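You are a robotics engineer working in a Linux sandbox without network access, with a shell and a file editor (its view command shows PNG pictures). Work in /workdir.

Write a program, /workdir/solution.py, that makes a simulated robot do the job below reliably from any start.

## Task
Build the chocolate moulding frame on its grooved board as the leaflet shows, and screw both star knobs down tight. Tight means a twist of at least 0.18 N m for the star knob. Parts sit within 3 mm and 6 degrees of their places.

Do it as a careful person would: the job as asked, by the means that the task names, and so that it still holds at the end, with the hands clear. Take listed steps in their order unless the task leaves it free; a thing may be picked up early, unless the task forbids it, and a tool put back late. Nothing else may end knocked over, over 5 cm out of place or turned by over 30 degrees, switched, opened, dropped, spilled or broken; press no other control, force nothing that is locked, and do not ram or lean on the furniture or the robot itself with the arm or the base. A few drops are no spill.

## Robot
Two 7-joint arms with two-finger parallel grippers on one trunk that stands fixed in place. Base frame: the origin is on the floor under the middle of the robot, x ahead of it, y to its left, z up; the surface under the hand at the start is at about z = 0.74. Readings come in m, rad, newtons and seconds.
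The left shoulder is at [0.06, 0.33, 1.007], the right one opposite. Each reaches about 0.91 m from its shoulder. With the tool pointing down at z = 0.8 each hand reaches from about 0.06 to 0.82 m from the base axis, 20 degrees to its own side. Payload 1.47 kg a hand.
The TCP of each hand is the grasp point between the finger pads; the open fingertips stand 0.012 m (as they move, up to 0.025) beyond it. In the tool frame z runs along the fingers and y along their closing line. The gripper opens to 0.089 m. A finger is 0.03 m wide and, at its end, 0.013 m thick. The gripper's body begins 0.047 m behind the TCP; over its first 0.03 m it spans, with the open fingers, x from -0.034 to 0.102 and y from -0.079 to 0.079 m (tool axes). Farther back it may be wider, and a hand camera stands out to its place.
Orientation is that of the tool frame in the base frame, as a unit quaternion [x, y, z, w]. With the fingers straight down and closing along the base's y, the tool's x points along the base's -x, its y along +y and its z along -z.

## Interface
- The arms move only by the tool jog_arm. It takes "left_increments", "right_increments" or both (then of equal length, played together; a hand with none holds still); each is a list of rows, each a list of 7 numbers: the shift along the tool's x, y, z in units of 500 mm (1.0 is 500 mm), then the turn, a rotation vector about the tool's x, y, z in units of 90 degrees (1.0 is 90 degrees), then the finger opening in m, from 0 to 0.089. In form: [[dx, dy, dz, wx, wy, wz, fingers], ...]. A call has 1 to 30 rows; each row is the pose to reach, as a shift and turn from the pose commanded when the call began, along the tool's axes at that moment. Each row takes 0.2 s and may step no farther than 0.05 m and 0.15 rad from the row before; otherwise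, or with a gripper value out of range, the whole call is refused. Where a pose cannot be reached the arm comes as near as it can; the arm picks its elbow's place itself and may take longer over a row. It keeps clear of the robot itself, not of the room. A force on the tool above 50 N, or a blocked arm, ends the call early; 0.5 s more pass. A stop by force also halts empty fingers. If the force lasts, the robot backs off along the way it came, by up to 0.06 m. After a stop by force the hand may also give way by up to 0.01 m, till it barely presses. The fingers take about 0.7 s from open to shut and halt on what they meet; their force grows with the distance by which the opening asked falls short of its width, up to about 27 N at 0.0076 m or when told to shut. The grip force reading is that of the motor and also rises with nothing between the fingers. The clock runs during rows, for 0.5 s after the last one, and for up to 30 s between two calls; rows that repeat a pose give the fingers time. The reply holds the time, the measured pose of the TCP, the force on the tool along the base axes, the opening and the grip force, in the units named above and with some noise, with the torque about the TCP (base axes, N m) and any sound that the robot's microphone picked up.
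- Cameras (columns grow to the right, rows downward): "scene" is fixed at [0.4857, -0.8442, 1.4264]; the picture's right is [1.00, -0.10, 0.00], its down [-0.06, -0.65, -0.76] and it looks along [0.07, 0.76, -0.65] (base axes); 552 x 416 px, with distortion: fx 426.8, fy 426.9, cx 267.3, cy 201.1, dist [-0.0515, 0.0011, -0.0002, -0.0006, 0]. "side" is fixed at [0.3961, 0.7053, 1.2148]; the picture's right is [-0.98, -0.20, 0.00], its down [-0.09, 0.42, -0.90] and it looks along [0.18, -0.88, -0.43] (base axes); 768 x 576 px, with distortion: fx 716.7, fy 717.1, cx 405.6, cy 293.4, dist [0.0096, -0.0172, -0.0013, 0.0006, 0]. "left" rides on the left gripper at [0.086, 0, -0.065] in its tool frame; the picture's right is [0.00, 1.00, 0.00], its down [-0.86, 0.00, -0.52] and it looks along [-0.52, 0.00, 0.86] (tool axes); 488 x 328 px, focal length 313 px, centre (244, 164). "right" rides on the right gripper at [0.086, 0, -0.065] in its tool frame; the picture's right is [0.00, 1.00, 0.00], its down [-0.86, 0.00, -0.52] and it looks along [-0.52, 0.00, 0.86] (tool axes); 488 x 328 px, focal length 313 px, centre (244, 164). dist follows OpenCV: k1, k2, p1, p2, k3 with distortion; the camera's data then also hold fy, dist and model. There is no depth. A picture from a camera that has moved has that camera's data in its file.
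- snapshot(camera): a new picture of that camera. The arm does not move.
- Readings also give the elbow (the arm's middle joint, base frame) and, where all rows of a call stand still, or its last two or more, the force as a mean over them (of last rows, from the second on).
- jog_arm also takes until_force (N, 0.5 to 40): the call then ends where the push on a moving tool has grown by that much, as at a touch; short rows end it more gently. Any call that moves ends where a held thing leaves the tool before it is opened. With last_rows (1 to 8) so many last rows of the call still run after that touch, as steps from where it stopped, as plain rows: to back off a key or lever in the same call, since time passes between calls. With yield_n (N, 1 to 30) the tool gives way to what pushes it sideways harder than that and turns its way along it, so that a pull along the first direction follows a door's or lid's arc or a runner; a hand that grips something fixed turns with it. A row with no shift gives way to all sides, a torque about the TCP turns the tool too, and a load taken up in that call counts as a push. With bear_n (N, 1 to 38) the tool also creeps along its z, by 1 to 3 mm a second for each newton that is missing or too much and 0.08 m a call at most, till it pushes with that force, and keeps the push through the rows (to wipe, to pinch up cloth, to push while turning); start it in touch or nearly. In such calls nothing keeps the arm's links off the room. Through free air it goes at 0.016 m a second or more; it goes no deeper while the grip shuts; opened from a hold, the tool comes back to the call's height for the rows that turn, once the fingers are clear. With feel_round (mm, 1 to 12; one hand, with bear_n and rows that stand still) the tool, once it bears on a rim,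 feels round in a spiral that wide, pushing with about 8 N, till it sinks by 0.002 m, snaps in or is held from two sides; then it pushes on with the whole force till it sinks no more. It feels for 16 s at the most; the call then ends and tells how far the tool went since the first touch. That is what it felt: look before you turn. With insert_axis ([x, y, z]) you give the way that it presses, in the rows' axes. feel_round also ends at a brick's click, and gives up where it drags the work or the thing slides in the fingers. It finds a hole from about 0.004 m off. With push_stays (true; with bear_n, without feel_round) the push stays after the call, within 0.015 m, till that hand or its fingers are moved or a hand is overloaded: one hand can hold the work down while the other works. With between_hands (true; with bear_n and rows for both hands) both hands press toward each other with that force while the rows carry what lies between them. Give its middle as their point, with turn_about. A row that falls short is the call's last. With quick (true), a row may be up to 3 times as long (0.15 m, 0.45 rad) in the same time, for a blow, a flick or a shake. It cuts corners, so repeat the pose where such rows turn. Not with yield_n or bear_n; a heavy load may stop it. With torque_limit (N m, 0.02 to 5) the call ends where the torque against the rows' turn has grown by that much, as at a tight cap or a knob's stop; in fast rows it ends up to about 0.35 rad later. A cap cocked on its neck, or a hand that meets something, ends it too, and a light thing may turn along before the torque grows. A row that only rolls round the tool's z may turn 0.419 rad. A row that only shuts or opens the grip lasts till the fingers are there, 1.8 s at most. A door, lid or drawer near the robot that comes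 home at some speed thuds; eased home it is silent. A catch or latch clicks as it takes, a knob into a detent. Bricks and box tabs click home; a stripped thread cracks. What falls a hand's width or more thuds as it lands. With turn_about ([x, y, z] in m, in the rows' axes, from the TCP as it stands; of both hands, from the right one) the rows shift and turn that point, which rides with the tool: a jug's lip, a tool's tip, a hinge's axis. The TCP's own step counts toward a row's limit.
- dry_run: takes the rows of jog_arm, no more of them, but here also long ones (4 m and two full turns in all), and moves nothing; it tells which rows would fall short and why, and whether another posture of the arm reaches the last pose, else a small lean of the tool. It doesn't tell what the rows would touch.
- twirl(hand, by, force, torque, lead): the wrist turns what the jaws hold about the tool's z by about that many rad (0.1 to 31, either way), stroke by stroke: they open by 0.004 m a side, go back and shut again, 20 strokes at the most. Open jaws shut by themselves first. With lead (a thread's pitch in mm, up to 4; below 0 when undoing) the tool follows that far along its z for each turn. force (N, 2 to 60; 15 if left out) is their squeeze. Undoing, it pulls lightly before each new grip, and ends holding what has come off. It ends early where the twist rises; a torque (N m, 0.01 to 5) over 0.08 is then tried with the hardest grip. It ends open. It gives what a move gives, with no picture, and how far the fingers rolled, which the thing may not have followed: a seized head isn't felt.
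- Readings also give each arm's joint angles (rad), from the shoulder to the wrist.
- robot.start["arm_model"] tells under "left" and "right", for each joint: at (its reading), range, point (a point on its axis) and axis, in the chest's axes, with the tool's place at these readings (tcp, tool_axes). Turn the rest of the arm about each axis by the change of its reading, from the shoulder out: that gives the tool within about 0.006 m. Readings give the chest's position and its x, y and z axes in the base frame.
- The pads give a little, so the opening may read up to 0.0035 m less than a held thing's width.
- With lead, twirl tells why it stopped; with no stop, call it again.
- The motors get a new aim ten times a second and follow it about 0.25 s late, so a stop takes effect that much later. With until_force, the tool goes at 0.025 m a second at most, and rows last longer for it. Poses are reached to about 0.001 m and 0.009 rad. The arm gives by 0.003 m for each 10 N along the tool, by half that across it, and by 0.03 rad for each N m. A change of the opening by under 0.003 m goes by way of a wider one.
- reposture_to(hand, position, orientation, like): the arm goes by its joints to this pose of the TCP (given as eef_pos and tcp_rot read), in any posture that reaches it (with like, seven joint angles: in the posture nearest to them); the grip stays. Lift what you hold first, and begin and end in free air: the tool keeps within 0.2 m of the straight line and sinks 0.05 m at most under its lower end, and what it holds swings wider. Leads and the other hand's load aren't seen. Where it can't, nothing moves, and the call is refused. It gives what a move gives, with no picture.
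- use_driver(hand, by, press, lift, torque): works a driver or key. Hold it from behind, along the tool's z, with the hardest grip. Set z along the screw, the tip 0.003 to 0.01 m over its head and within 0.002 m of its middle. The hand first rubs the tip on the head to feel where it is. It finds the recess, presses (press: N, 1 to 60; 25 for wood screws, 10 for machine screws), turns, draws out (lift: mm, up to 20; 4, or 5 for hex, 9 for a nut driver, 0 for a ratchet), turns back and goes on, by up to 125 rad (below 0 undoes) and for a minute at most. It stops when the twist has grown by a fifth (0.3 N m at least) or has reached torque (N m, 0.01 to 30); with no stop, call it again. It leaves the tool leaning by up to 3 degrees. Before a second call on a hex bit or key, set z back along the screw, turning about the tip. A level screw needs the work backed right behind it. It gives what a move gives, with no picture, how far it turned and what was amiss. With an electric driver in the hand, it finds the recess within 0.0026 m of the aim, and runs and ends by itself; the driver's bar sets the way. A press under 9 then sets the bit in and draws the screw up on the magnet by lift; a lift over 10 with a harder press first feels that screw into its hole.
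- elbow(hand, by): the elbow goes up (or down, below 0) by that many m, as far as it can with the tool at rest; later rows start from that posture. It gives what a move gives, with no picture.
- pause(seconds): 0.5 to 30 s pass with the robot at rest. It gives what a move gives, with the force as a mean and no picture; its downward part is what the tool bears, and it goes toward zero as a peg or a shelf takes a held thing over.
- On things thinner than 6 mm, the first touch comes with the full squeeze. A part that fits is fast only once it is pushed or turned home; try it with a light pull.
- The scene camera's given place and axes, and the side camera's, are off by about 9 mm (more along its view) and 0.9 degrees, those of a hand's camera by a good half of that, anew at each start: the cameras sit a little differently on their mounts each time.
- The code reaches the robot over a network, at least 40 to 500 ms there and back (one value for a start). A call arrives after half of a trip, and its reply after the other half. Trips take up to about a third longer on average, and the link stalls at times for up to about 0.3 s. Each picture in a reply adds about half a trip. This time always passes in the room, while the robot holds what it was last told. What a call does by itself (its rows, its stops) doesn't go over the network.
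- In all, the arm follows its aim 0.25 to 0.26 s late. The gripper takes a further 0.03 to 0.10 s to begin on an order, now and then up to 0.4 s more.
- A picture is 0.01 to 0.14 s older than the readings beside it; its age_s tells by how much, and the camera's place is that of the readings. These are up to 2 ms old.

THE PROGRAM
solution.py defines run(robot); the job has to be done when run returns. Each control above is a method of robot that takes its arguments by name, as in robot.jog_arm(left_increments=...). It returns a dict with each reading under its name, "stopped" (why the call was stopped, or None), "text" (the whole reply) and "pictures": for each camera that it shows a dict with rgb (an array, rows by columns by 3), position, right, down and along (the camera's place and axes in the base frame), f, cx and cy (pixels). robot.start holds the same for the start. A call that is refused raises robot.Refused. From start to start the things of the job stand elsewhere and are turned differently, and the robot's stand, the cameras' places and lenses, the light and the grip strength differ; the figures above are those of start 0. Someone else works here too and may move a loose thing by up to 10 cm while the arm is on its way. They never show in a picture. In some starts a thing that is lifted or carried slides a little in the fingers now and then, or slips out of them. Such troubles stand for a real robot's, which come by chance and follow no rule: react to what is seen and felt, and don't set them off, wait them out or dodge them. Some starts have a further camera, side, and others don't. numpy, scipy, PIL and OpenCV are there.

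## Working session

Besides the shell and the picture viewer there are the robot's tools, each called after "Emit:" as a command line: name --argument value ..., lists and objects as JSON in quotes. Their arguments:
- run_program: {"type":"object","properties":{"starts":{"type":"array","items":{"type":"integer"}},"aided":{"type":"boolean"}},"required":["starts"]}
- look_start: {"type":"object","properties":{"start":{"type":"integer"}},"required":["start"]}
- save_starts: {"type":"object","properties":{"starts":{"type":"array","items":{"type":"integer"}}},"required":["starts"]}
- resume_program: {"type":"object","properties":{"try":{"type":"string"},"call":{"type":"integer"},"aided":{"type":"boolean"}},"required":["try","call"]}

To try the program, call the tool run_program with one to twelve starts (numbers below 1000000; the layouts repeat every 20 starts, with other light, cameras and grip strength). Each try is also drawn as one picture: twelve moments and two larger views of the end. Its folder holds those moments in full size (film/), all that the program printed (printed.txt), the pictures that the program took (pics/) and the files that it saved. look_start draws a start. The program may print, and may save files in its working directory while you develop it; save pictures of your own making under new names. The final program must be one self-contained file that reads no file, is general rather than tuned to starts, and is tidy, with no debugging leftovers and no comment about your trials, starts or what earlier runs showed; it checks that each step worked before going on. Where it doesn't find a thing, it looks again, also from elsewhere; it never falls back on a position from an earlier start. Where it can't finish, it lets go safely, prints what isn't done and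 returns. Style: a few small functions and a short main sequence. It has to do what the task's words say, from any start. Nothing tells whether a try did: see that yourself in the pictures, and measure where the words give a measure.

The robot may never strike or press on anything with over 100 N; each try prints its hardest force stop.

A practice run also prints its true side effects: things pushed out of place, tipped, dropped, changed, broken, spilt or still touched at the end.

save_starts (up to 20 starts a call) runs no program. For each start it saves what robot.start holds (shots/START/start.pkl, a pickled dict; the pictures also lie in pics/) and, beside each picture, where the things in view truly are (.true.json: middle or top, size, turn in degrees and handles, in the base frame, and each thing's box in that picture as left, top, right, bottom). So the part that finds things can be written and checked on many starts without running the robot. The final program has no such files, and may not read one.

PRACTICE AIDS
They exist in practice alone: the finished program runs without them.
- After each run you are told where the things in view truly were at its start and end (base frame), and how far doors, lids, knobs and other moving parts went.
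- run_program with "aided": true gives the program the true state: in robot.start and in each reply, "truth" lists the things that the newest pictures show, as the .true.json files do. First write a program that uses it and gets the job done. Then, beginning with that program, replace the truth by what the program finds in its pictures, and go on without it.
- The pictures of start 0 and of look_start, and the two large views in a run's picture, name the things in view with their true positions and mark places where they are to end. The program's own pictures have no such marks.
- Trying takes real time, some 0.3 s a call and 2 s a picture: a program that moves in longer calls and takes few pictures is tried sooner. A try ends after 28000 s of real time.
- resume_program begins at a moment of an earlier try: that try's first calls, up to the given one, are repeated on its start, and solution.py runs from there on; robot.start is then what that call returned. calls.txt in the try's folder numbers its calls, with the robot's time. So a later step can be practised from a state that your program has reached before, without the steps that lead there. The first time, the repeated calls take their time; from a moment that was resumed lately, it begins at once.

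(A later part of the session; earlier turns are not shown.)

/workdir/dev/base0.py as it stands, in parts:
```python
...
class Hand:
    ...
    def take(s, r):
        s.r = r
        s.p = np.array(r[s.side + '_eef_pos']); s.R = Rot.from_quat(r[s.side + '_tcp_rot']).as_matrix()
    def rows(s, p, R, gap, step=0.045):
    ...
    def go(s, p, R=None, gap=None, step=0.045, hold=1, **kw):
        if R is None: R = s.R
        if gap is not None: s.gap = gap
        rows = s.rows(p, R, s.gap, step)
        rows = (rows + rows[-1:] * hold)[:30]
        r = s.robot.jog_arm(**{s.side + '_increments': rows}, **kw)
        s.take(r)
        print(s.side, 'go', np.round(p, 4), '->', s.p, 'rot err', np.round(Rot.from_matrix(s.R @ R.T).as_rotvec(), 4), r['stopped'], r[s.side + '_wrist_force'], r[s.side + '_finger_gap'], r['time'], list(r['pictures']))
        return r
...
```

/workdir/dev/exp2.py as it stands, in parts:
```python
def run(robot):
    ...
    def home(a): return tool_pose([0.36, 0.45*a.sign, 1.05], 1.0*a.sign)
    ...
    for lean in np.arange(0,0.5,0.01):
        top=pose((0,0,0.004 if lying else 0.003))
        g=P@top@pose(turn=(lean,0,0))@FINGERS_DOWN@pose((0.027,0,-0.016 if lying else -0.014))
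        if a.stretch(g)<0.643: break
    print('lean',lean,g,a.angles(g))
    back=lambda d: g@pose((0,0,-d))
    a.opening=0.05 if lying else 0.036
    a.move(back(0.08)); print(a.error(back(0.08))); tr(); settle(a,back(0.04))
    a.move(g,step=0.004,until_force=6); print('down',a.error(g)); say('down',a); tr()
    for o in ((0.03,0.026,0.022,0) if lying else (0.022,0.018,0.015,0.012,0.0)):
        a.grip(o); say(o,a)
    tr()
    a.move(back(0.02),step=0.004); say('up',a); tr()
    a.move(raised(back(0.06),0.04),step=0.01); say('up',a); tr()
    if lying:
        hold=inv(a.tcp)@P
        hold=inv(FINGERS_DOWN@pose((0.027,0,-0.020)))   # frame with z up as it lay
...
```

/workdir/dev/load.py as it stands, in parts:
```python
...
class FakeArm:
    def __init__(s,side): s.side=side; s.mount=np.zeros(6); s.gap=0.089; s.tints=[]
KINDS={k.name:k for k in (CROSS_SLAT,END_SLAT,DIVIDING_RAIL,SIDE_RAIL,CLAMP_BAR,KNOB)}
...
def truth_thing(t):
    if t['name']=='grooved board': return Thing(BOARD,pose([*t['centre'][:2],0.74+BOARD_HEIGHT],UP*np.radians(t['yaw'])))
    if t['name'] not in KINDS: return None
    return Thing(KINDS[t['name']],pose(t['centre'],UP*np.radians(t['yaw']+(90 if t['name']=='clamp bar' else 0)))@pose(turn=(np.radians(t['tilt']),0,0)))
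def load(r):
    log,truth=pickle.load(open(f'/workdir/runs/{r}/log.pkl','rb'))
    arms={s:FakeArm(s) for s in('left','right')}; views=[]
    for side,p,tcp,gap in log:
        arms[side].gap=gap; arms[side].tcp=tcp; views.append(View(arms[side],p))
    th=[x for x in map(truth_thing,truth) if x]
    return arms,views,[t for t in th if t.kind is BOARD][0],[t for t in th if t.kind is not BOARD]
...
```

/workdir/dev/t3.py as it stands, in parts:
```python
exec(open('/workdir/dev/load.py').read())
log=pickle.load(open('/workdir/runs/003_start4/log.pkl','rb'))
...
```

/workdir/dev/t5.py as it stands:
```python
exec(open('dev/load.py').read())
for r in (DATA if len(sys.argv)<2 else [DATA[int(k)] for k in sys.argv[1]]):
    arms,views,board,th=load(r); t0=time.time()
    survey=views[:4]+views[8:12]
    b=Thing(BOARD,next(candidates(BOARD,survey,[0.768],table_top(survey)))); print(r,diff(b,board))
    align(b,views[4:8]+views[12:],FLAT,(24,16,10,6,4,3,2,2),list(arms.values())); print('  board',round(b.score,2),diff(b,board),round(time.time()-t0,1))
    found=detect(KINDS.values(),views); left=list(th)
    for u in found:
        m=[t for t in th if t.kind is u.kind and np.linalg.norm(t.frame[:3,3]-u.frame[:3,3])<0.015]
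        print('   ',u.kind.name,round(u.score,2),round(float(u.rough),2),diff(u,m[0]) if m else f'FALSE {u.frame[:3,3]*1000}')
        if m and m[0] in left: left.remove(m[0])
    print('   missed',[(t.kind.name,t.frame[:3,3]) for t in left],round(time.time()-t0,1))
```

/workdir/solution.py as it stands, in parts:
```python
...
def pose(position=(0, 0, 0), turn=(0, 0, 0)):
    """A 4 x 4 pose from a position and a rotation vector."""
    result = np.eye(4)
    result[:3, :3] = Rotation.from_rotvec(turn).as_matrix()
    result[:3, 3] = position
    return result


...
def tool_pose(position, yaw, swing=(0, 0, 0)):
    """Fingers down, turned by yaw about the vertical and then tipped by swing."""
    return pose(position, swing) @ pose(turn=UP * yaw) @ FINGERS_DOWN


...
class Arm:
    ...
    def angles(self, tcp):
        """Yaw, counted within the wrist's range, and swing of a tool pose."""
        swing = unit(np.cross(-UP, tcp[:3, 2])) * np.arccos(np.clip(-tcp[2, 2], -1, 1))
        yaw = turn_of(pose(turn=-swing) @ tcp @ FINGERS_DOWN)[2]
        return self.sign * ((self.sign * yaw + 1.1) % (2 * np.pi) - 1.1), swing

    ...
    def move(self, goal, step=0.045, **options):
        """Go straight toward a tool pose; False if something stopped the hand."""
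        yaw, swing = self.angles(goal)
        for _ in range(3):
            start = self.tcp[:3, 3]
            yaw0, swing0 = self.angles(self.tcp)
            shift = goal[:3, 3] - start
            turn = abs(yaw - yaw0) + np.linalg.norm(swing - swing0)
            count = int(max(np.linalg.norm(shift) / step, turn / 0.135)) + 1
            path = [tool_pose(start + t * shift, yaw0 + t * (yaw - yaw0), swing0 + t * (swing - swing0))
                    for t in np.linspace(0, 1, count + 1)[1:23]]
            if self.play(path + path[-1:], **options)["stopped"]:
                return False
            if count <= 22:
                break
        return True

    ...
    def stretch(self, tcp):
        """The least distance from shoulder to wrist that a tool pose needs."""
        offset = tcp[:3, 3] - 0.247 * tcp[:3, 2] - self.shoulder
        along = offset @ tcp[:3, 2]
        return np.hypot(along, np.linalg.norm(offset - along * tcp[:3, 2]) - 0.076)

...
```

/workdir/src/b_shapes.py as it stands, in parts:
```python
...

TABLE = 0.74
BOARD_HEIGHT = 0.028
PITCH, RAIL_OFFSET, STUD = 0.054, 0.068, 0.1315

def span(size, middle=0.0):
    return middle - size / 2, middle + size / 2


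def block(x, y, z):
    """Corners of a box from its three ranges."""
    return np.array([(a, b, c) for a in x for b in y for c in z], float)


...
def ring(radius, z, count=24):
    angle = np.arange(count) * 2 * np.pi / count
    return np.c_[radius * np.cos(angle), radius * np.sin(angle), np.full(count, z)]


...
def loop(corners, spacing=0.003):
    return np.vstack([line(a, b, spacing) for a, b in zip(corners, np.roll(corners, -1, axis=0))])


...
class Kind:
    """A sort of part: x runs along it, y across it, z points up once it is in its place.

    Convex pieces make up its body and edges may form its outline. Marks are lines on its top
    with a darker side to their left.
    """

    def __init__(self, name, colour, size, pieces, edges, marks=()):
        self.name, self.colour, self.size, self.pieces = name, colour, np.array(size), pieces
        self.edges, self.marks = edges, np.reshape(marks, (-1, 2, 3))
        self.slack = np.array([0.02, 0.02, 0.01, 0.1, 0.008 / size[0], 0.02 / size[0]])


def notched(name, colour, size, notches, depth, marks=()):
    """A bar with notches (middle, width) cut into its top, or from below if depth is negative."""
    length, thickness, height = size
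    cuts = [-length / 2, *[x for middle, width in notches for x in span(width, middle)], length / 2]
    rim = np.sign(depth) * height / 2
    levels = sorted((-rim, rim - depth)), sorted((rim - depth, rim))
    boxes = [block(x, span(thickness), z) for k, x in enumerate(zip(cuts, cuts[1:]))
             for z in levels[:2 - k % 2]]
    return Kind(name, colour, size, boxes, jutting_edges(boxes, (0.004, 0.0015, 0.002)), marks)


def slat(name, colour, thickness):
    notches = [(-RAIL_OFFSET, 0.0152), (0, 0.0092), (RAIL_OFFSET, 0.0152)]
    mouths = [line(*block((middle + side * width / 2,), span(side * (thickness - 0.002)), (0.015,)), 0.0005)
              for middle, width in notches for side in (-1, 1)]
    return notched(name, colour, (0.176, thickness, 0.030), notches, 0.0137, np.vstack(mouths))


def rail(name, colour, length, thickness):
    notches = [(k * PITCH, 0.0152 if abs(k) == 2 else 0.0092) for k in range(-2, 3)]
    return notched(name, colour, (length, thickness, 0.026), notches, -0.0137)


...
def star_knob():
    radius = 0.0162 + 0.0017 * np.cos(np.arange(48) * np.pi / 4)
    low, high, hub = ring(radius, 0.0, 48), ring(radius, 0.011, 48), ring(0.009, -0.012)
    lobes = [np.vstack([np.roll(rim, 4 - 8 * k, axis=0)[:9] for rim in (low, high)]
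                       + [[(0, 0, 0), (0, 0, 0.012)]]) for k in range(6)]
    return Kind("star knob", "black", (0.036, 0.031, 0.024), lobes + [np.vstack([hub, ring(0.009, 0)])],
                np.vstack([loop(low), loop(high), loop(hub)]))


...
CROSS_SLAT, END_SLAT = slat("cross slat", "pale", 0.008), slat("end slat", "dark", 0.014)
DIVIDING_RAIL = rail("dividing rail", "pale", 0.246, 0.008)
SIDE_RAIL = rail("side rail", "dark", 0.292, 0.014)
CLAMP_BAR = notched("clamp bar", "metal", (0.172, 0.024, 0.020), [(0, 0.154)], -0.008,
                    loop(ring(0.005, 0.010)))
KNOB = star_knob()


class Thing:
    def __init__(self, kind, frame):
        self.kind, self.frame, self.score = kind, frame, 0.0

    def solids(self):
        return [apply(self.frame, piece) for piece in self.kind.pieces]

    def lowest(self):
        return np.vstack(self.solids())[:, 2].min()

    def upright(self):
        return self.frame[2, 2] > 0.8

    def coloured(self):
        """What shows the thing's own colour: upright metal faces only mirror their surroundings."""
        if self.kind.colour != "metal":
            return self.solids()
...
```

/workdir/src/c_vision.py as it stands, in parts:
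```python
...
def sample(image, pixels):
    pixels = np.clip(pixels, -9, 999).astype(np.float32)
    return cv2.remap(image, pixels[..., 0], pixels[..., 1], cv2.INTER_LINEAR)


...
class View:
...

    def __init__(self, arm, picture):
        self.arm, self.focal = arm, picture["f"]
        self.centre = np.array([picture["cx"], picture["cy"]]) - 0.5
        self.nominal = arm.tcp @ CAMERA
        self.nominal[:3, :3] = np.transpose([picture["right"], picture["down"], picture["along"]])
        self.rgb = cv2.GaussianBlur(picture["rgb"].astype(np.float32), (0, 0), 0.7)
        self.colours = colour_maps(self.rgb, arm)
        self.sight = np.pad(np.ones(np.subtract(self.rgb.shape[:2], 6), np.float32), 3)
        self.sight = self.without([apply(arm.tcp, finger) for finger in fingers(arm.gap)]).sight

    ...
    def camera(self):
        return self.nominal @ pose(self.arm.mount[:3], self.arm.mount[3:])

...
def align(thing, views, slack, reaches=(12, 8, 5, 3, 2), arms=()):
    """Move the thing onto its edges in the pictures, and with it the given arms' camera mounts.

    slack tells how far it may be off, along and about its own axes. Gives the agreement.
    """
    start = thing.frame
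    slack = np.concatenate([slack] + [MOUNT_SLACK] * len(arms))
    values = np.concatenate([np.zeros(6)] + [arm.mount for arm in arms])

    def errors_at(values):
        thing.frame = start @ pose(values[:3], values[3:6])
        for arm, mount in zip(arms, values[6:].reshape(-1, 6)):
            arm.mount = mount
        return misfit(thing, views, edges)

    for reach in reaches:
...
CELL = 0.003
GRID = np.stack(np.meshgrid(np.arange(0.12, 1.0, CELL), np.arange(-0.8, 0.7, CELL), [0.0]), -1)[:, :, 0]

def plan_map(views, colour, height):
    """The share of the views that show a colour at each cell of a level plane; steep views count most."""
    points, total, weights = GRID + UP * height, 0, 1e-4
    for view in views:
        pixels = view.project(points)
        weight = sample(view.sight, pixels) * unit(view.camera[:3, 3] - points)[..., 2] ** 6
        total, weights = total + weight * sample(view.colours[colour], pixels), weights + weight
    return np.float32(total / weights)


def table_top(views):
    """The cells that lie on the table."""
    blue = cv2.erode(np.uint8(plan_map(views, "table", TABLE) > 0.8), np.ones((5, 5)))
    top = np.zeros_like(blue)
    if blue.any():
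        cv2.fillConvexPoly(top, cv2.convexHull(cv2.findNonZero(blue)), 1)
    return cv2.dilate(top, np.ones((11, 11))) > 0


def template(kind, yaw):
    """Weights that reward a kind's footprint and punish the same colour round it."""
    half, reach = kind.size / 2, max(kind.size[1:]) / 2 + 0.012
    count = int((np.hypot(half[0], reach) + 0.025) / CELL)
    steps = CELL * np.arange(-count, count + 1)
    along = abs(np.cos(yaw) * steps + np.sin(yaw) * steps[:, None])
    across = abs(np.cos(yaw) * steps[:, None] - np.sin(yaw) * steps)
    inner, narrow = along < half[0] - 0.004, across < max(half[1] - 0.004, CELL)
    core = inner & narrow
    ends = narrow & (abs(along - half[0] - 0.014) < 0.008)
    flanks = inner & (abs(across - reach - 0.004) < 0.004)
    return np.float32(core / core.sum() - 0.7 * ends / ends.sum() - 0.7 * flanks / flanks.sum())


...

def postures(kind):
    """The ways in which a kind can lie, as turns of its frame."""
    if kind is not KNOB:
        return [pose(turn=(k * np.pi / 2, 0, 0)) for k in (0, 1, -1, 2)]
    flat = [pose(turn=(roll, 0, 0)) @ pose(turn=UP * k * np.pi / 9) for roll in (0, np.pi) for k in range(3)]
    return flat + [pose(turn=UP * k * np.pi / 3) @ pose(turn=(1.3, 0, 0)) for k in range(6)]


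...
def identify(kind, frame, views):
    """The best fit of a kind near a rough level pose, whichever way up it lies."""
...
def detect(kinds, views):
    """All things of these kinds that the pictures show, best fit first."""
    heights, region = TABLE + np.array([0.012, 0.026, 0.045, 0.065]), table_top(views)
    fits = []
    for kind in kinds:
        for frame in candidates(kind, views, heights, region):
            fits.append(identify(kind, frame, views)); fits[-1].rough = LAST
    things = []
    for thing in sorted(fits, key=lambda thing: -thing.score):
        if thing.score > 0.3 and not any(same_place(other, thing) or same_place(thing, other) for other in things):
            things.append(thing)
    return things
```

View /workdir/pics/m1.png

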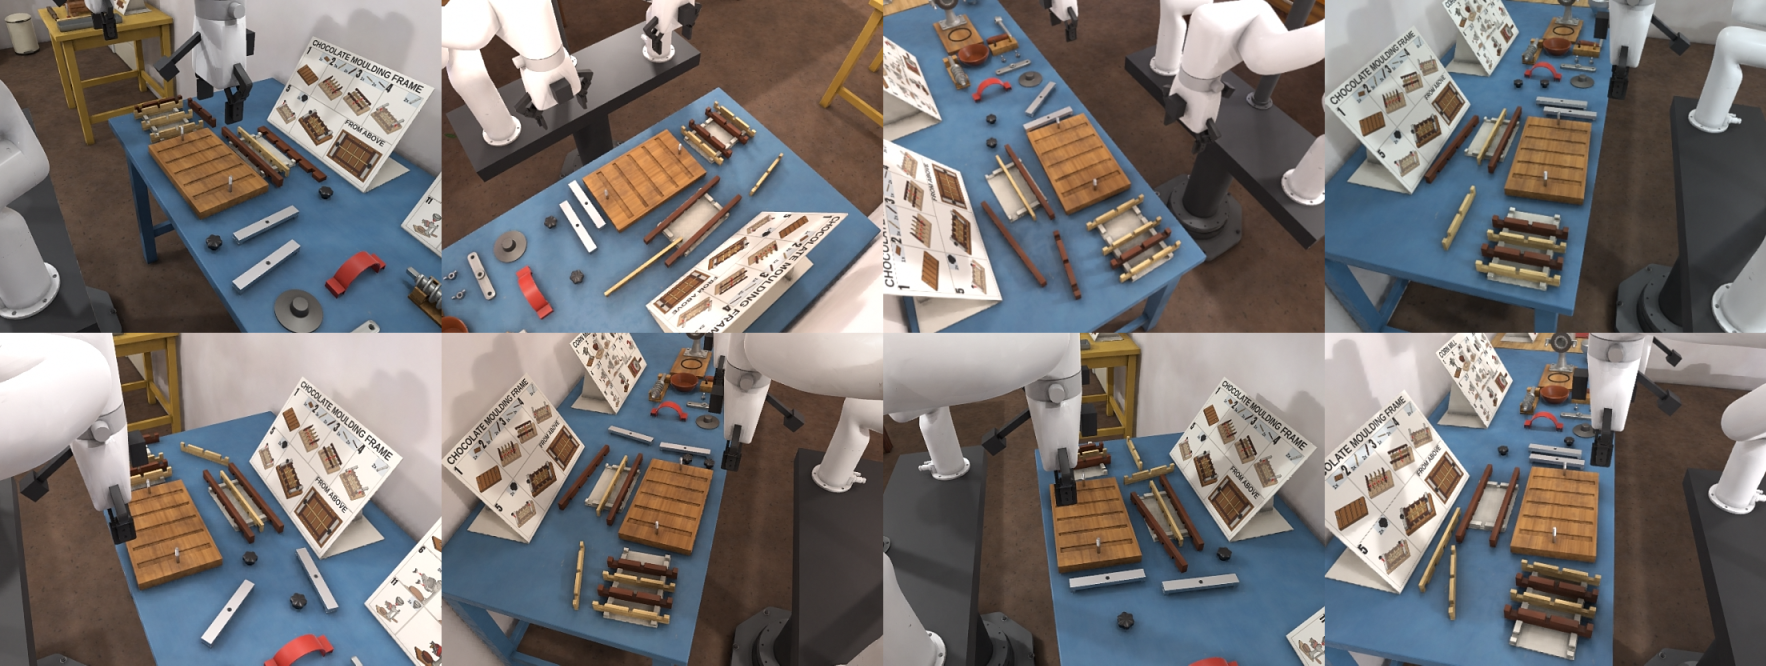

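```bash
cd /workdir && cp -r src /tmp/src_old && cat > src/a_motion.py <<'E'
"""Builds the chocolate moulding frame: slats, rails, clamp bars and star knobs, in the leaflet's order."""
import copy
from collections import namedtuple
from itertools import product

import cv2
import numpy as np
from scipy.spatial.transform import Rotation

UP = np.array([0.0, 0.0, 1.0])
TABLE = 0.74
TRAVEL_HEIGHT = 0.88
OPEN = 0.089


class Mishap(Exception):
    """A step went wrong; after a new look the job can go on."""


class Stuck(Exception):
    """The job cannot be finished."""


# ---------------------------------------------------------------- poses

def pose(position=(0, 0, 0), turn=(0, 0, 0)):
    """A 4 x 4 pose from a position and a rotation vector."""
    result = np.eye(4)
    result[:3, :3] = cv2.Rodrigues(np.array(turn, float))[0]
    result[:3, 3] = position
    return result


def inv(frame):
    return np.linalg.inv(frame)


def apply(frame, points):
    return np.asarray(points) @ frame[:3, :3].T + frame[:3, 3]


def turn_of(frame):
    return Rotation.from_matrix(frame[:3, :3]).as_rotvec()


def unit(vectors):
    return vectors / np.maximum(np.linalg.norm(vectors, axis=-1, keepdims=True), 1e-9)


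def distance(a, b):
    return np.linalg.norm(a[:3, 3] - b[:3, 3])


def raised(frame, height):
    return pose(UP * height) @ frame


def aloft(tcp):
    return raised(tcp, max(TRAVEL_HEIGHT - tcp[2, 3], 0))


FINGERS_DOWN = pose(turn=(0, np.pi, 0))
CAMERA = pose((0.086, 0, -0.065), (0, -0.543, 0)) @ pose(turn=(0, 0, np.pi / 2))


def tool_pose(position, yaw, swing=(0, 0, 0)):
    """Fingers down, turned by yaw about the vertical and then tipped by swing."""
    return pose(position, swing) @ pose(turn=UP * yaw) @ FINGERS_DOWN


def viewpoint(target, span, yaw, pitch):
    """The tool pose whose camera sees target from span away, pitch off the vertical."""
    tcp = pose(turn=UP * yaw) @ pose(turn=(0, 0.543 - pitch, 0)) @ FINGERS_DOWN
    camera = tcp @ CAMERA
    tcp[:3, 3] = np.asarray(target) - span * camera[:3, 2] - camera[:3, 3]
    return tcp


# ---------------------------------------------------------------- arms

class Arm:
    """One arm with its gripper and camera. held is the thing in its fingers, in the tool frame."""

    def __init__(self, robot, side):
        self.robot, self.side = robot, side
        self.sign = 1 if side == "left" else -1
        self.shoulder = np.array([0.06, 0.33 * self.sign, 1.007])
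        self.home = tool_pose((0.36, 0.45 * self.sign, 1.05), 2.4 * self.sign)
        self.mount, self.tints = np.eye(4), []
        self.opening, self.held = OPEN, None
        self.read(robot.start)

    def read(self, reply):
        self.tcp = pose(reply[self.side + "_eef_pos"],
                        Rotation.from_quat(reply[self.side + "_tcp_rot"]).as_rotvec())
        self.gap = reply[self.side + "_finger_gap"]
        return reply

    def heading(self, tcp):
        offset = tcp[:3, 3] - self.shoulder
        return np.arctan2(offset[1], offset[0])

    def angles(self, tcp):
        """Yaw, counted within the wrist's range, and swing of a tool pose."""
        swing = unit(np.cross(-UP, tcp[:3, 2])) * np.arccos(np.clip(-tcp[2, 2], -1, 1))
        twist = turn_of(pose(turn=-swing) @ tcp @ FINGERS_DOWN)[2] - self.heading(tcp)
        return self.heading(tcp) + twist % (2 * np.pi * self.sign), swing

    def stretch(self, tcp):
        """The least distance from shoulder to wrist that a tool pose needs."""
        offset = tcp[:3, 3] - 0.247 * tcp[:3, 2] - self.shoulder
        along = offset @ tcp[:3, 2]
        return np.hypot(along, np.linalg.norm(offset - along * tcp[:3, 2]) - 0.076)

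    def reaches(self, tcp):
        return (max(self.stretch(tcp), self.stretch(aloft(tcp))) < 0.643
                and 0.45 < abs(self.angles(tcp)[0] - self.heading(tcp)) < 5.8)

    def unfold(self):
        """Go home by the joints, to the posture with the elbow up and room in the wrist."""
        like = [-self.sign * self.heading(self.home), 0.3, 0.0, 1.9, 0.0, 1.2, -1.1]
        try:
            self.read(self.robot.reposture_to(
                hand=self.side, position=self.home[:3, 3].tolist(), like=[float(angle) for angle in like],
                orientation=Rotation.from_matrix(self.home[:3, :3]).as_quat().tolist()))
        except self.robot.Refused:
            self.travel(self.home)

    def play(self, poses, **options):
        """One call through the given tool poses; False if it was stopped."""
        steps = [inv(self.tcp) @ tcp for tcp in poses]
        rows = [[*map(float, step[:3, 3] / 0.5), *map(float, turn_of(step) / (np.pi / 2)), float(self.opening)]
                for step in steps]
        reply = self.read(self.robot.jog_arm(**{self.side + "_increments": rows}, **options))
        if self.held and self.gap < 0.004:
            name, self.held = self.held.kind.name, None
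            raise Mishap(f"the {name} slipped out of the fingers")
        return not reply["stopped"]

    def move(self, goal, step=0.04, **options):
        """Go straight toward a tool pose; False if something stopped the hand."""
        yaw, swing = self.angles(goal)
        for _ in range(4):
            start, (yaw0, swing0) = self.tcp[:3, 3], self.angles(self.tcp)
            turn = abs(yaw - yaw0) + np.linalg.norm(swing - swing0)
            count = int(max(distance(self.tcp, goal) / step, turn / 0.135)) + 1
            path = [tool_pose(start + t * (goal[:3, 3] - start), yaw0 + t * (yaw - yaw0), swing0 + t * (swing - swing0))
                    for t in np.linspace(0, 1, count + 1)[1:23]]
            if not self.play(path + path[-1:], **options):
                return False
            if count <= 22:
                break
        return True

    def travel(self, goal):
        """Go to a tool pose by way of a height that clears all that lies on the table."""
        for tcp in (aloft(self.tcp), aloft(goal), goal):
            gap = inv(self.tcp) @ tcp
            if distance(self.tcp, tcp) > 0.003 or np.linalg.norm(turn_of(gap)) > 0.02:
                guard = {"until_force": 8} if tcp[2, 3] < min(self.tcp[2, 3], TRAVEL_HEIGHT) - 0.02 else {}
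                if not self.move(tcp, **guard):
                    raise Mishap(f"the {self.side} hand met something on its way")

    def settle(self, goal):
        """Travel to a tool pose and trim the hand, or the middle of what it holds, onto it."""
        self.travel(goal)
        middle = pose(self.held.frame[:3, 3]) if self.held else np.eye(4)
        for _ in range(5):
            error = inv(self.tcp @ middle) @ goal @ middle
            if np.linalg.norm(error[:3, 3]) < 0.0005 and np.linalg.norm(turn_of(error)) < 0.007:
                break
            trim = middle @ pose(0.6 * error[:3, 3], 0.6 * turn_of(error)) @ inv(middle)
            if np.linalg.norm(trim[:3, 3]) > 0.02 or np.linalg.norm(turn_of(trim)) > 0.1:
                raise Mishap(f"the {self.side} arm fell short")
            self.play([self.tcp @ trim] * 2)

    def grip(self, opening):
        self.opening = opening
        self.play([self.tcp] * 4)

    def release(self):
        """Open just wide enough to be free of what is held, and rise."""
        self.held = None
        self.grip(min(self.gap + 0.009, OPEN))
        self.move(raised(self.tcp, 0.035), step=0.008)
E
python3 - <<'E'
import re
s=open('/workdir/src/b_shapes.py').read()
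s=s.replace("TABLE = 0.74\nBOARD_HEIGHT = 0.028\n","BOARD_TOP = TABLE + 0.028\n")
s=s.replace('''    Convex pieces make up its body and edges may form its outline. Marks are lines on its top
    with a darker side to their left.
    """

    def __init__(self, name, colour, size, pieces, edges, marks=()):
        self.name, self.colour, self.size, self.pieces = name, colour, np.array(size), pieces
        self.edges, self.marks = edges, np.reshape(marks, (-1, 2, 3))
''','''    Convex pieces make up its body and edges may form its outline. Marks are lines on its top
    with a darker side to their left. The fingers take it depth deep, at one of the offsets from
    its middle (best first); it looks the same again after each of its turns.
    """

    def __init__(self, name, colour, size, pieces, edges, marks=(), depth=0.0, offsets=(0.0,), turns=2):
        self.name, self.colour, self.size, self.pieces = name, colour, np.array(size), pieces
        self.edges, self.marks = edges, np.reshape(marks, (-1, 2, 3))
        self.depth, self.offsets = depth, offsets
        self.turns = [pose(turn=UP * 2 * np.pi * k / turns) for k in range(turns)]
''')
s=s.replace("def notched(name, colour, size, notches, depth, marks=()):\n    \"\"\"A bar with notches (middle, width) cut into its top, or from below if depth is negative.\"\"\"",
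"def notched(name, colour, size, notches, cut, **more):\n    \"\"\"A bar with notches (middle, width) cut into its top, or from below if cut is negative.\"\"\"")
s=s.replace('''    cuts = [-length / 2, *[x for middle, width in notches for x in span(width, middle)], length / 2]
    rim = np.sign(depth) * height / 2
    levels = sorted((-rim, rim - depth)), sorted((rim - depth, rim))
    boxes = [block(x, span(thickness), z) for k, x in enumerate(zip(cuts, cuts[1:]))''','''    stops = [-length / 2, *[x for middle, width in notches for x in span(width, middle)], length / 2]
    rim = np.sign(cut) * height / 2
    levels = sorted((-rim, rim - cut)), sorted((rim - cut, rim))
    boxes = [block(x, span(thickness), z) for k, x in enumerate(zip(stops, stops[1:]))''')
s=s.replace("(0.004, 0.0015, 0.002)), marks)","(0.004, 0.0015, 0.002)), **more)")
s=s.replace("notches, 0.0137, np.vstack(mouths))","notches, 0.0137, marks=np.vstack(mouths),\n                   depth=0.018, offsets=(0.03, -0.03, 0.055, -0.055))")
s=s.replace("notches, -0.0137)","notches, -0.0137,\n                   depth=0.014, offsets=(0.08, 0.027, -0.027, -0.08))")
s=s.replace("np.vstack([loop(low), loop(high), loop(hub)]))","np.vstack([loop(low), loop(high), loop(hub)]), depth=0.012, turns=6)")
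s=s.replace("                    loop(ring(0.005, 0.010)))","                    marks=loop(ring(0.005, 0.010)), depth=0.010, offsets=(0.0, 0.03, -0.03, 0.055, -0.055))")
s=s.replace('''KNOB = star_knob()
''','''KNOB = star_knob()
STUDS = [np.vstack([ring(0.004, z, 8) for z in np.arange(0, 0.05, 0.004)]) + (x, 0, 0) for x in span(2 * STUD)]

# The leaflet's steps; a seat's place is in the board's frame, and the part meets it rise higher up.
Seat = namedtuple("Seat", "kind place rise")
SEATS = [*[Seat(END_SLAT if abs(k) == 2 else CROSS_SLAT, (k * PITCH, 0, 0.011, np.pi / 2), 0.004) for k in range(-2, 3)],
         *[Seat(SIDE_RAIL if k else DIVIDING_RAIL, (0, k * RAIL_OFFSET, 0.013, 0), 0.026) for k in (1, 0, -1)],
         *[Seat(CLAMP_BAR, (k * STUD, 0, 0.028, np.pi / 2), 0.022) for k in (1, -1)],
         *[Seat(KNOB, (k * STUD, 0, 0.050, 0), 0.010) for k in (1, -1)]]
''')
s=s.replace('''    def lowest(self):
        return np.vstack(self.solids())[:, 2].min()
''','''    def lowest(self):
        return np.vstack(self.solids())[:, 2].min()

    def highest(self):
        return np.vstack(self.solids())[:, 2].max()

    def moved(self, frame):
        return Thing(self.kind, frame @ self.frame)
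''')
open('/workdir/src/b_shapes.py','w').write(s)

s=open('/workdir/src/c_vision.py').read()
s=s.replace("        return self.nominal @ pose(self.arm.mount[:3], self.arm.mount[3:])","        return self.nominal @ self.arm.mount")
s=s.replace('''    def __init__(self, arm, picture):
        self.arm, self.focal = arm, picture["f"]
        self.centre = np.array([picture["cx"], picture["cy"]]) - 0.5
''','''    def __init__(self, arm, picture, scale=1.0):
        self.arm, self.focal = arm, picture["f"] * scale
        self.centre = np.array([picture["cx"], picture["cy"]]) * scale - 0.5
''')
s=s.replace('''        self.rgb = cv2.GaussianBlur(picture["rgb"].astype(np.float32), (0, 0), 0.7)
''','''        rgb = cv2.resize(picture["rgb"].astype(np.float32), None, fx=scale, fy=scale, interpolation=cv2.INTER_AREA)
        self.rgb = cv2.GaussianBlur(rgb, (0, 0), 0.7)
''')
s=s.replace("[arm.mount for arm in arms])","[np.r_[arm.mount[:3, 3], turn_of(arm.mount)] for arm in arms])")
s=s.replace("            arm.mount = mount\n","            arm.mount = pose(mount[:3], mount[3:])\n")
a=s.index("def plan_map"); b=s.index("def table_top")
s=s[:a]+'''def plan_map(views, colour, height):
    """The share of the views that show a colour at each cell of a level plane; steep views count most."""
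    total, weights = 0, 1e-4
    plane = np.array([[CELL, 0, GRID[0, 0, 0]], [0, CELL, GRID[0, 0, 1]], [0, 0, height], [0, 0, 1]])
    for view in views:
        lens = np.array([[view.focal, 0, view.centre[0]], [0, view.focal, view.centre[1]], [0, 0, 1]])
        seen = cv2.warpPerspective(cv2.merge([view.colours[colour], view.sight]), lens @ inv(view.camera)[:3] @ plane,
                                   GRID.shape[1::-1], flags=cv2.WARP_INVERSE_MAP | cv2.INTER_LINEAR)
        x, y, z = view.camera[:3, 3] - UP * height
        weight = seen[..., 1] / (1 + ((GRID[:1, :, 0] - x) ** 2 + (GRID[:, :1, 1] - y) ** 2) / z ** 2) ** 3
        total, weights = total + weight * seen[..., 0], weights + weight
    return np.float32(total / weights)


'''+s[b:]
a=s.index("def template"); b=s.index("def postures")
s=s[:a]+'''def footprint(kind):
    """Points with weights that reward a kind's colour on its top and punish the same colour round it."""
    length, width = kind.size[0] / 2, max(kind.size[1] / 2 - 0.005, 0.001)
    along, across = np.linspace(-1, 1, 16) * (length - 0.006), np.array([-width, 0, width])
    beside = max(kind.size[1:]) / 2 + 0.016
    groups = (block(along, across, [0]), block(along, (-beside, beside), [0]),
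              block(np.outer((-1, 1), length + np.array([0.008, 0.014, 0.02])).ravel(), across, [0]))
    return np.vstack(groups), np.concatenate([np.full(len(g), w / len(g)) for g, w in zip(groups, (1, -0.7, -0.7))])


def candidates(kind, views, heights, region):
    """Rough poses where the pictures show the kind's colour in its shape, best first."""
    points, weights = footprint(kind)
    fits = [np.zeros((1, 5))]
    for height in heights:
        seen = plan_map(views, kind.colour, height)
        cells = np.argwhere((cv2.dilate(seen, np.ones((3, 3))) > 0.6) & region)
        cells = cells[::len(cells) // 6000 + 1]
        for yaw in np.arange(0, np.pi, max(0.014 / kind.size[0], 0.05)) if len(cells) else ():
            offsets = apply(pose(turn=UP * yaw), points)[:, :2] / CELL
            fit = sample(seen, cells[:, None, ::-1] + offsets) @ weights
            places = GRID[tuple(cells.T)] + UP * height
            fits.append(np.c_[fit, places, np.full(len(fit), yaw)][fit > 0.4])
    fits = np.vstack(fits)[1:]
    for _ in range(8):
        if not len(fits):
            break
        best = fits[np.argmax(fits[:, 0])]
        frame = pose(best[1:4], UP * best[4])
        offset = abs(apply(inv(frame), fits[:, 1:4]))
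        fits = fits[(offset[:, 0] > kind.size[0] / 2 + 0.01) | (offset[:, 1] > kind.size[1] / 2 + 0.014)]
        yield frame


'''+s[b:]
s=s.replace("            fits.append(identify(kind, frame, views)); fits[-1].rough = LAST","            fits.append(identify(kind, frame, views))")
s=s.replace('''    fits = []
    for kind in kinds:
        for frame in candidates(kind, views, heights, region):
            fits.append(identify(kind, frame, views))
''','''    fits = [identify(kind, frame, views) for kind in kinds for frame in candidates(kind, views, heights, region)]
''')
open('/workdir/src/c_vision.py','w').write(s)
s=open('/workdir/dev/load.py').read()
s=s.replace("s.mount=np.zeros(6)","s.mount=np.eye(4)").replace("0.74+BOARD_HEIGHT","BOARD_TOP")
open('/workdir/dev/load.py','w').write(s)
s=open('/workdir/dev/t5.py').read()
s=s.replace("round(float(u.rough),2),","")
open('/workdir/dev/t5.py','w').write(s)
E
export OMP_NUM_THREADS=1 OPENBLAS_NUM_THREADS=1; python3 dev/t5.py 0; python3 - <<'E'
import pickle
d=pickle.load(open('/workdir/shots/0/start.pkl','rb'))
for s in('left','right'):
    for j in d['arm_model'][s]['joints'] if 'joints' in d['arm_model'][s] else [d['arm_model'][s]]: print(j)
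E
grep -h "joint angles" runs/008_start6/printed.txt | head; grep -rh "\[" runs/007_start1/printed.txt | head -20
```

```text
007_start1 [ 2.95 -3.05  0.    0.    0.   -2.19]
  board 0.92 [ 0.03  0.52  0.22  0.08  0.06 -0.02] 1.0
    end slat 0.94 [ 0.52 -0.72  0.48 -1.13 -0.26  0.32]
    clamp bar 0.88 [ 1.42  0.26  0.13 -0.36 -0.58 -0.25]
    cross slat 0.88 [ 0.21 -0.22 -0.53  0.4  -0.36  0.33]
    side rail 0.87 [-0.61  0.67 -0.05  1.16  0.22  0.11]
    cross slat 0.86 [ 0.75 -0.42 -2.04 -1.51  0.5   0.36]
    star knob 0.83 [ 3.59 -0.34 -3.86 -1.34  3.07 82.59]
    star knob 0.79 [ 2.36  1.71 -3.34  1.25  0.06 91.93]
    clamp bar 0.69 [ 0.57  0.12 -0.05 -1.01 -0.03 -0.41]
    end slat 0.68 [ 0.14 -0.28  0.51  0.33  0.29  0.1 ]
    side rail 0.63 [  0.03   4.86  -3.24 -89.28   0.36   0.2 ]
    dividing rail 0.62 [-0.5   0.94 -0.63  0.39 -0.04  0.06]
    cross slat 0.62 [ 1.04 -0.44 -0.36 -1.76 -0.1   0.66]
    clamp bar 0.51 FALSE [ 708.39 -184.43  748.88]
    end slat 0.46 FALSE [ 765.21 -162.09  806.08]
    star knob 0.35 FALSE [ 476.78 -604.46  767.39]
    clamp bar 0.34 FALSE [ 728.16 -174.61  796.05]
   missed [] 13.2
{'at': [0.44401, 0.09407, 0.21642, 1.57621, -0.02042, 1.47323, -2.47976], 'range': [[-3.05433, 3.05433], [-2.02458, 2.05949], [-3.05433, 3.05433], [-0.05236, 3.15905], [-3.05433, 3.05433], [-1.65806, 3.10669], [-3.05433, 3.05433]], 'point': [[0.06, 0.33, 0.0], [0.06, 0.33, 0.0], [0.0849, 0.3182, 0.2917], [0.1261, 0.2861, 0.2869], [0.402, 0.0733, 0.3307], [0.402, 0.0733, 0.3307], [0.462, 0.0266, 0.2337]], 'axis': [[0.0, 0.0, -1.0], [0.4296, 0.903, 0.0], [-0.0849, 0.0404, -0.9956], [0.6126, 0.7901, -0.0202], [-0.7853, 0.6114, 0.0973], [0.6143, 0.789, 0.0001], [-0.0001, -0.0001, 1.0]], 'slides': [False, False, False, False, False, False, False], 'tcp':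 [0.462, 0.0266, 0.0839], 'tool_axes': [[-1.0, -0.0003, -0.0001], [-0.0003, 1.0, 0.0001], [0.0001, 0.0001, -1.0]]}
{'at': [1.27043, -0.79203, -0.71698, 2.21308, -0.48695, 1.579, -2.42583], 'range': [[-3.05433, 3.05433], [-2.02458, 2.05949], [-3.05433, 3.05433], [-0.05236, 3.15905], [-3.05433, 3.05433], [-1.65806, 3.10669], [-3.05433, 3.05433]], 'point': [[0.06, -0.33, 0.0], [0.06, -0.33, 0.0], [-0.0017, -0.5292, 0.2058], [0.0395, -0.5129, 0.234], [0.3211, -0.3157, 0.3055], [0.3211, -0.3157, 0.3055], [0.3785, -0.2658, 0.2085]], 'axis': [[0.0, 0.0, 1.0], [-0.9552, 0.2958, 0.0], [-0.2106, -0.6799, 0.7024], [-0.5835, 0.6639, 0.4677], [0.7541, 0.6567, 0.0088], [-0.6567, 0.7542, -0.0002], [0.0006, 0.0002, -1.0]], 'slides': [False, False, False, False, False, False, False], 'tcp': [0.3786, -0.2657, 0.0587], 'tool_axes': [[-1.0, -0.0006, -0.0006], [-0.0006, 1.0, 0.0002], [0.0006, 0.0002, -1.0]]}
left_joint angles: [-1.843, 1.326, 2.334, 2.187, -0.876, 1.997, -1.543]
right_joint angles: [0.12, 0.077, 0.112, 2.327, -0.017, 0.742, 2.646]
left_joint angles: [-1.843, 1.326, 2.334, 2.187, -0.876, 1.997, -1.543]
right_joint angles: [0.209, 0.075, 0.016, 2.339, 0.005, 0.724, 2.628]
left_joint angles: [-1.843, 1.326, 2.335, 2.187, -0.876, 1.997, -1.543]
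right_joint angles: [0.115, 0.079, 0.106, 2.337, 0.009, 0.724, 0.29]
left_joint angles: [-1.843, 1.326, 2.335, 2.187, -0.876, 1.997, -1.543]
right_joint angles: [0.841, 0.389, -0.133, 1.895, 0.056, 0.848, 2.73]
left_joint angles: [-1.843, 1.326, 2.335, 2.187, -0.876, 1.997, -1.541]
right_joint angles: [0.852, 0.403, -0.147, 1.878, 0.073, 0.867, 2.728]
(np.float64(0.0007810249675906666), np.float64(0.0011469651941800776)) [-0.492, -0.536, 0.086, 2.297, 0.044, 1.381, -2.571] 2.3
(np.float64(0.0005099019513592121), np.float64(0.002305260609068636)) [-0.485, -0.536, 0.08, 2.295, 0.04, 1.381, -2.566] 9.1
right [ 0.39  -0.443  1.032] [0.0003 0.0045] None [0.853, -0.129, -1.114, 1.888, -0.087, 1.758, -3.065] 11.9
right [ 0.621 -0.422  1.026] [0.0024 0.0041] None [2.384, -0.754, -2.072, 1.086, -0.56, 1.789, -2.698] 14.3
right [ 0.618 -0.16   1.026] [0.0012 0.0042] None [2.876, -0.826, -2.032, 0.988, -0.613, 1.833, -2.541] 16.5
right [ 0.391 -0.16   1.032] [0.0023 0.0061] None [1.993, -0.351, -1.436, 1.852, -0.098, 1.709, -2.505] 18.6
right [ 0.471 -0.17   0.918] [0.0019 0.0071] None [1.644, -0.358, -1.19, 2.346, -0.536, 0.864, -2.349] 20.5
right [ 0.543 -0.19   0.973] [0.0031 0.0038] None [1.901, -0.314, -1.681, 2.035, 0.143, 0.981, -1.447] 24.6
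right [ 0.58  -0.161  0.94 ] [0.0015 0.0047] None [2.646, -0.325, -2.241, 1.874, -0.318, 0.986, 0.293] 28.3
right [ 0.591 -0.225  0.907] [0.0014 0.006 ] None [2.66, -0.478, -2.412, 1.71, -0.136, 1.168, 1.121] 31.4
left [0.39  0.403 1.032] [0.001  0.0049] None [-0.063, -0.094, -0.166, 1.93, 0.017, 1.747, -3.063] 40.8
left [0.621 0.382 1.026] [0.0024 0.003 ] None [0.012, 0.497, -0.173, 1.18, 0.11, 1.66, -2.993] 42.9
left [0.609 0.124 1.026] [0.0017 0.0042] None [0.347, 0.613, -0.026, 0.997, 0.077, 1.716, -2.815] 45.1
left [0.391 0.12  1.032] [0.0019 0.0061] None [0.386, 0.03, 0.058, 1.799, 0.185, 1.71, -2.71] 47.0
left [ 0.471 -0.17   0.918] [0.0025 0.0071] None [0.822, 0.585, 0.129, 1.4, -0.216, 1.08, -2.117] 49.6
left [ 0.543 -0.15   0.973] [0.0018 0.0038] None [0.675, 0.522, 0.021, 1.428, 0.407, 0.939, -1.077] 53.8
left [ 0.551 -0.151  0.94 ] [0.0015 0.006 ] None [0.967, 0.782, -0.318, 1.037, 0.182, 1.271, 0.456] 57.5
left [ 0.575 -0.102  0.907] [0.0012 0.0065] None [0.85, 0.845, -0.41, 1.03, 0.524, 1.374, 1.3] 60.6
```

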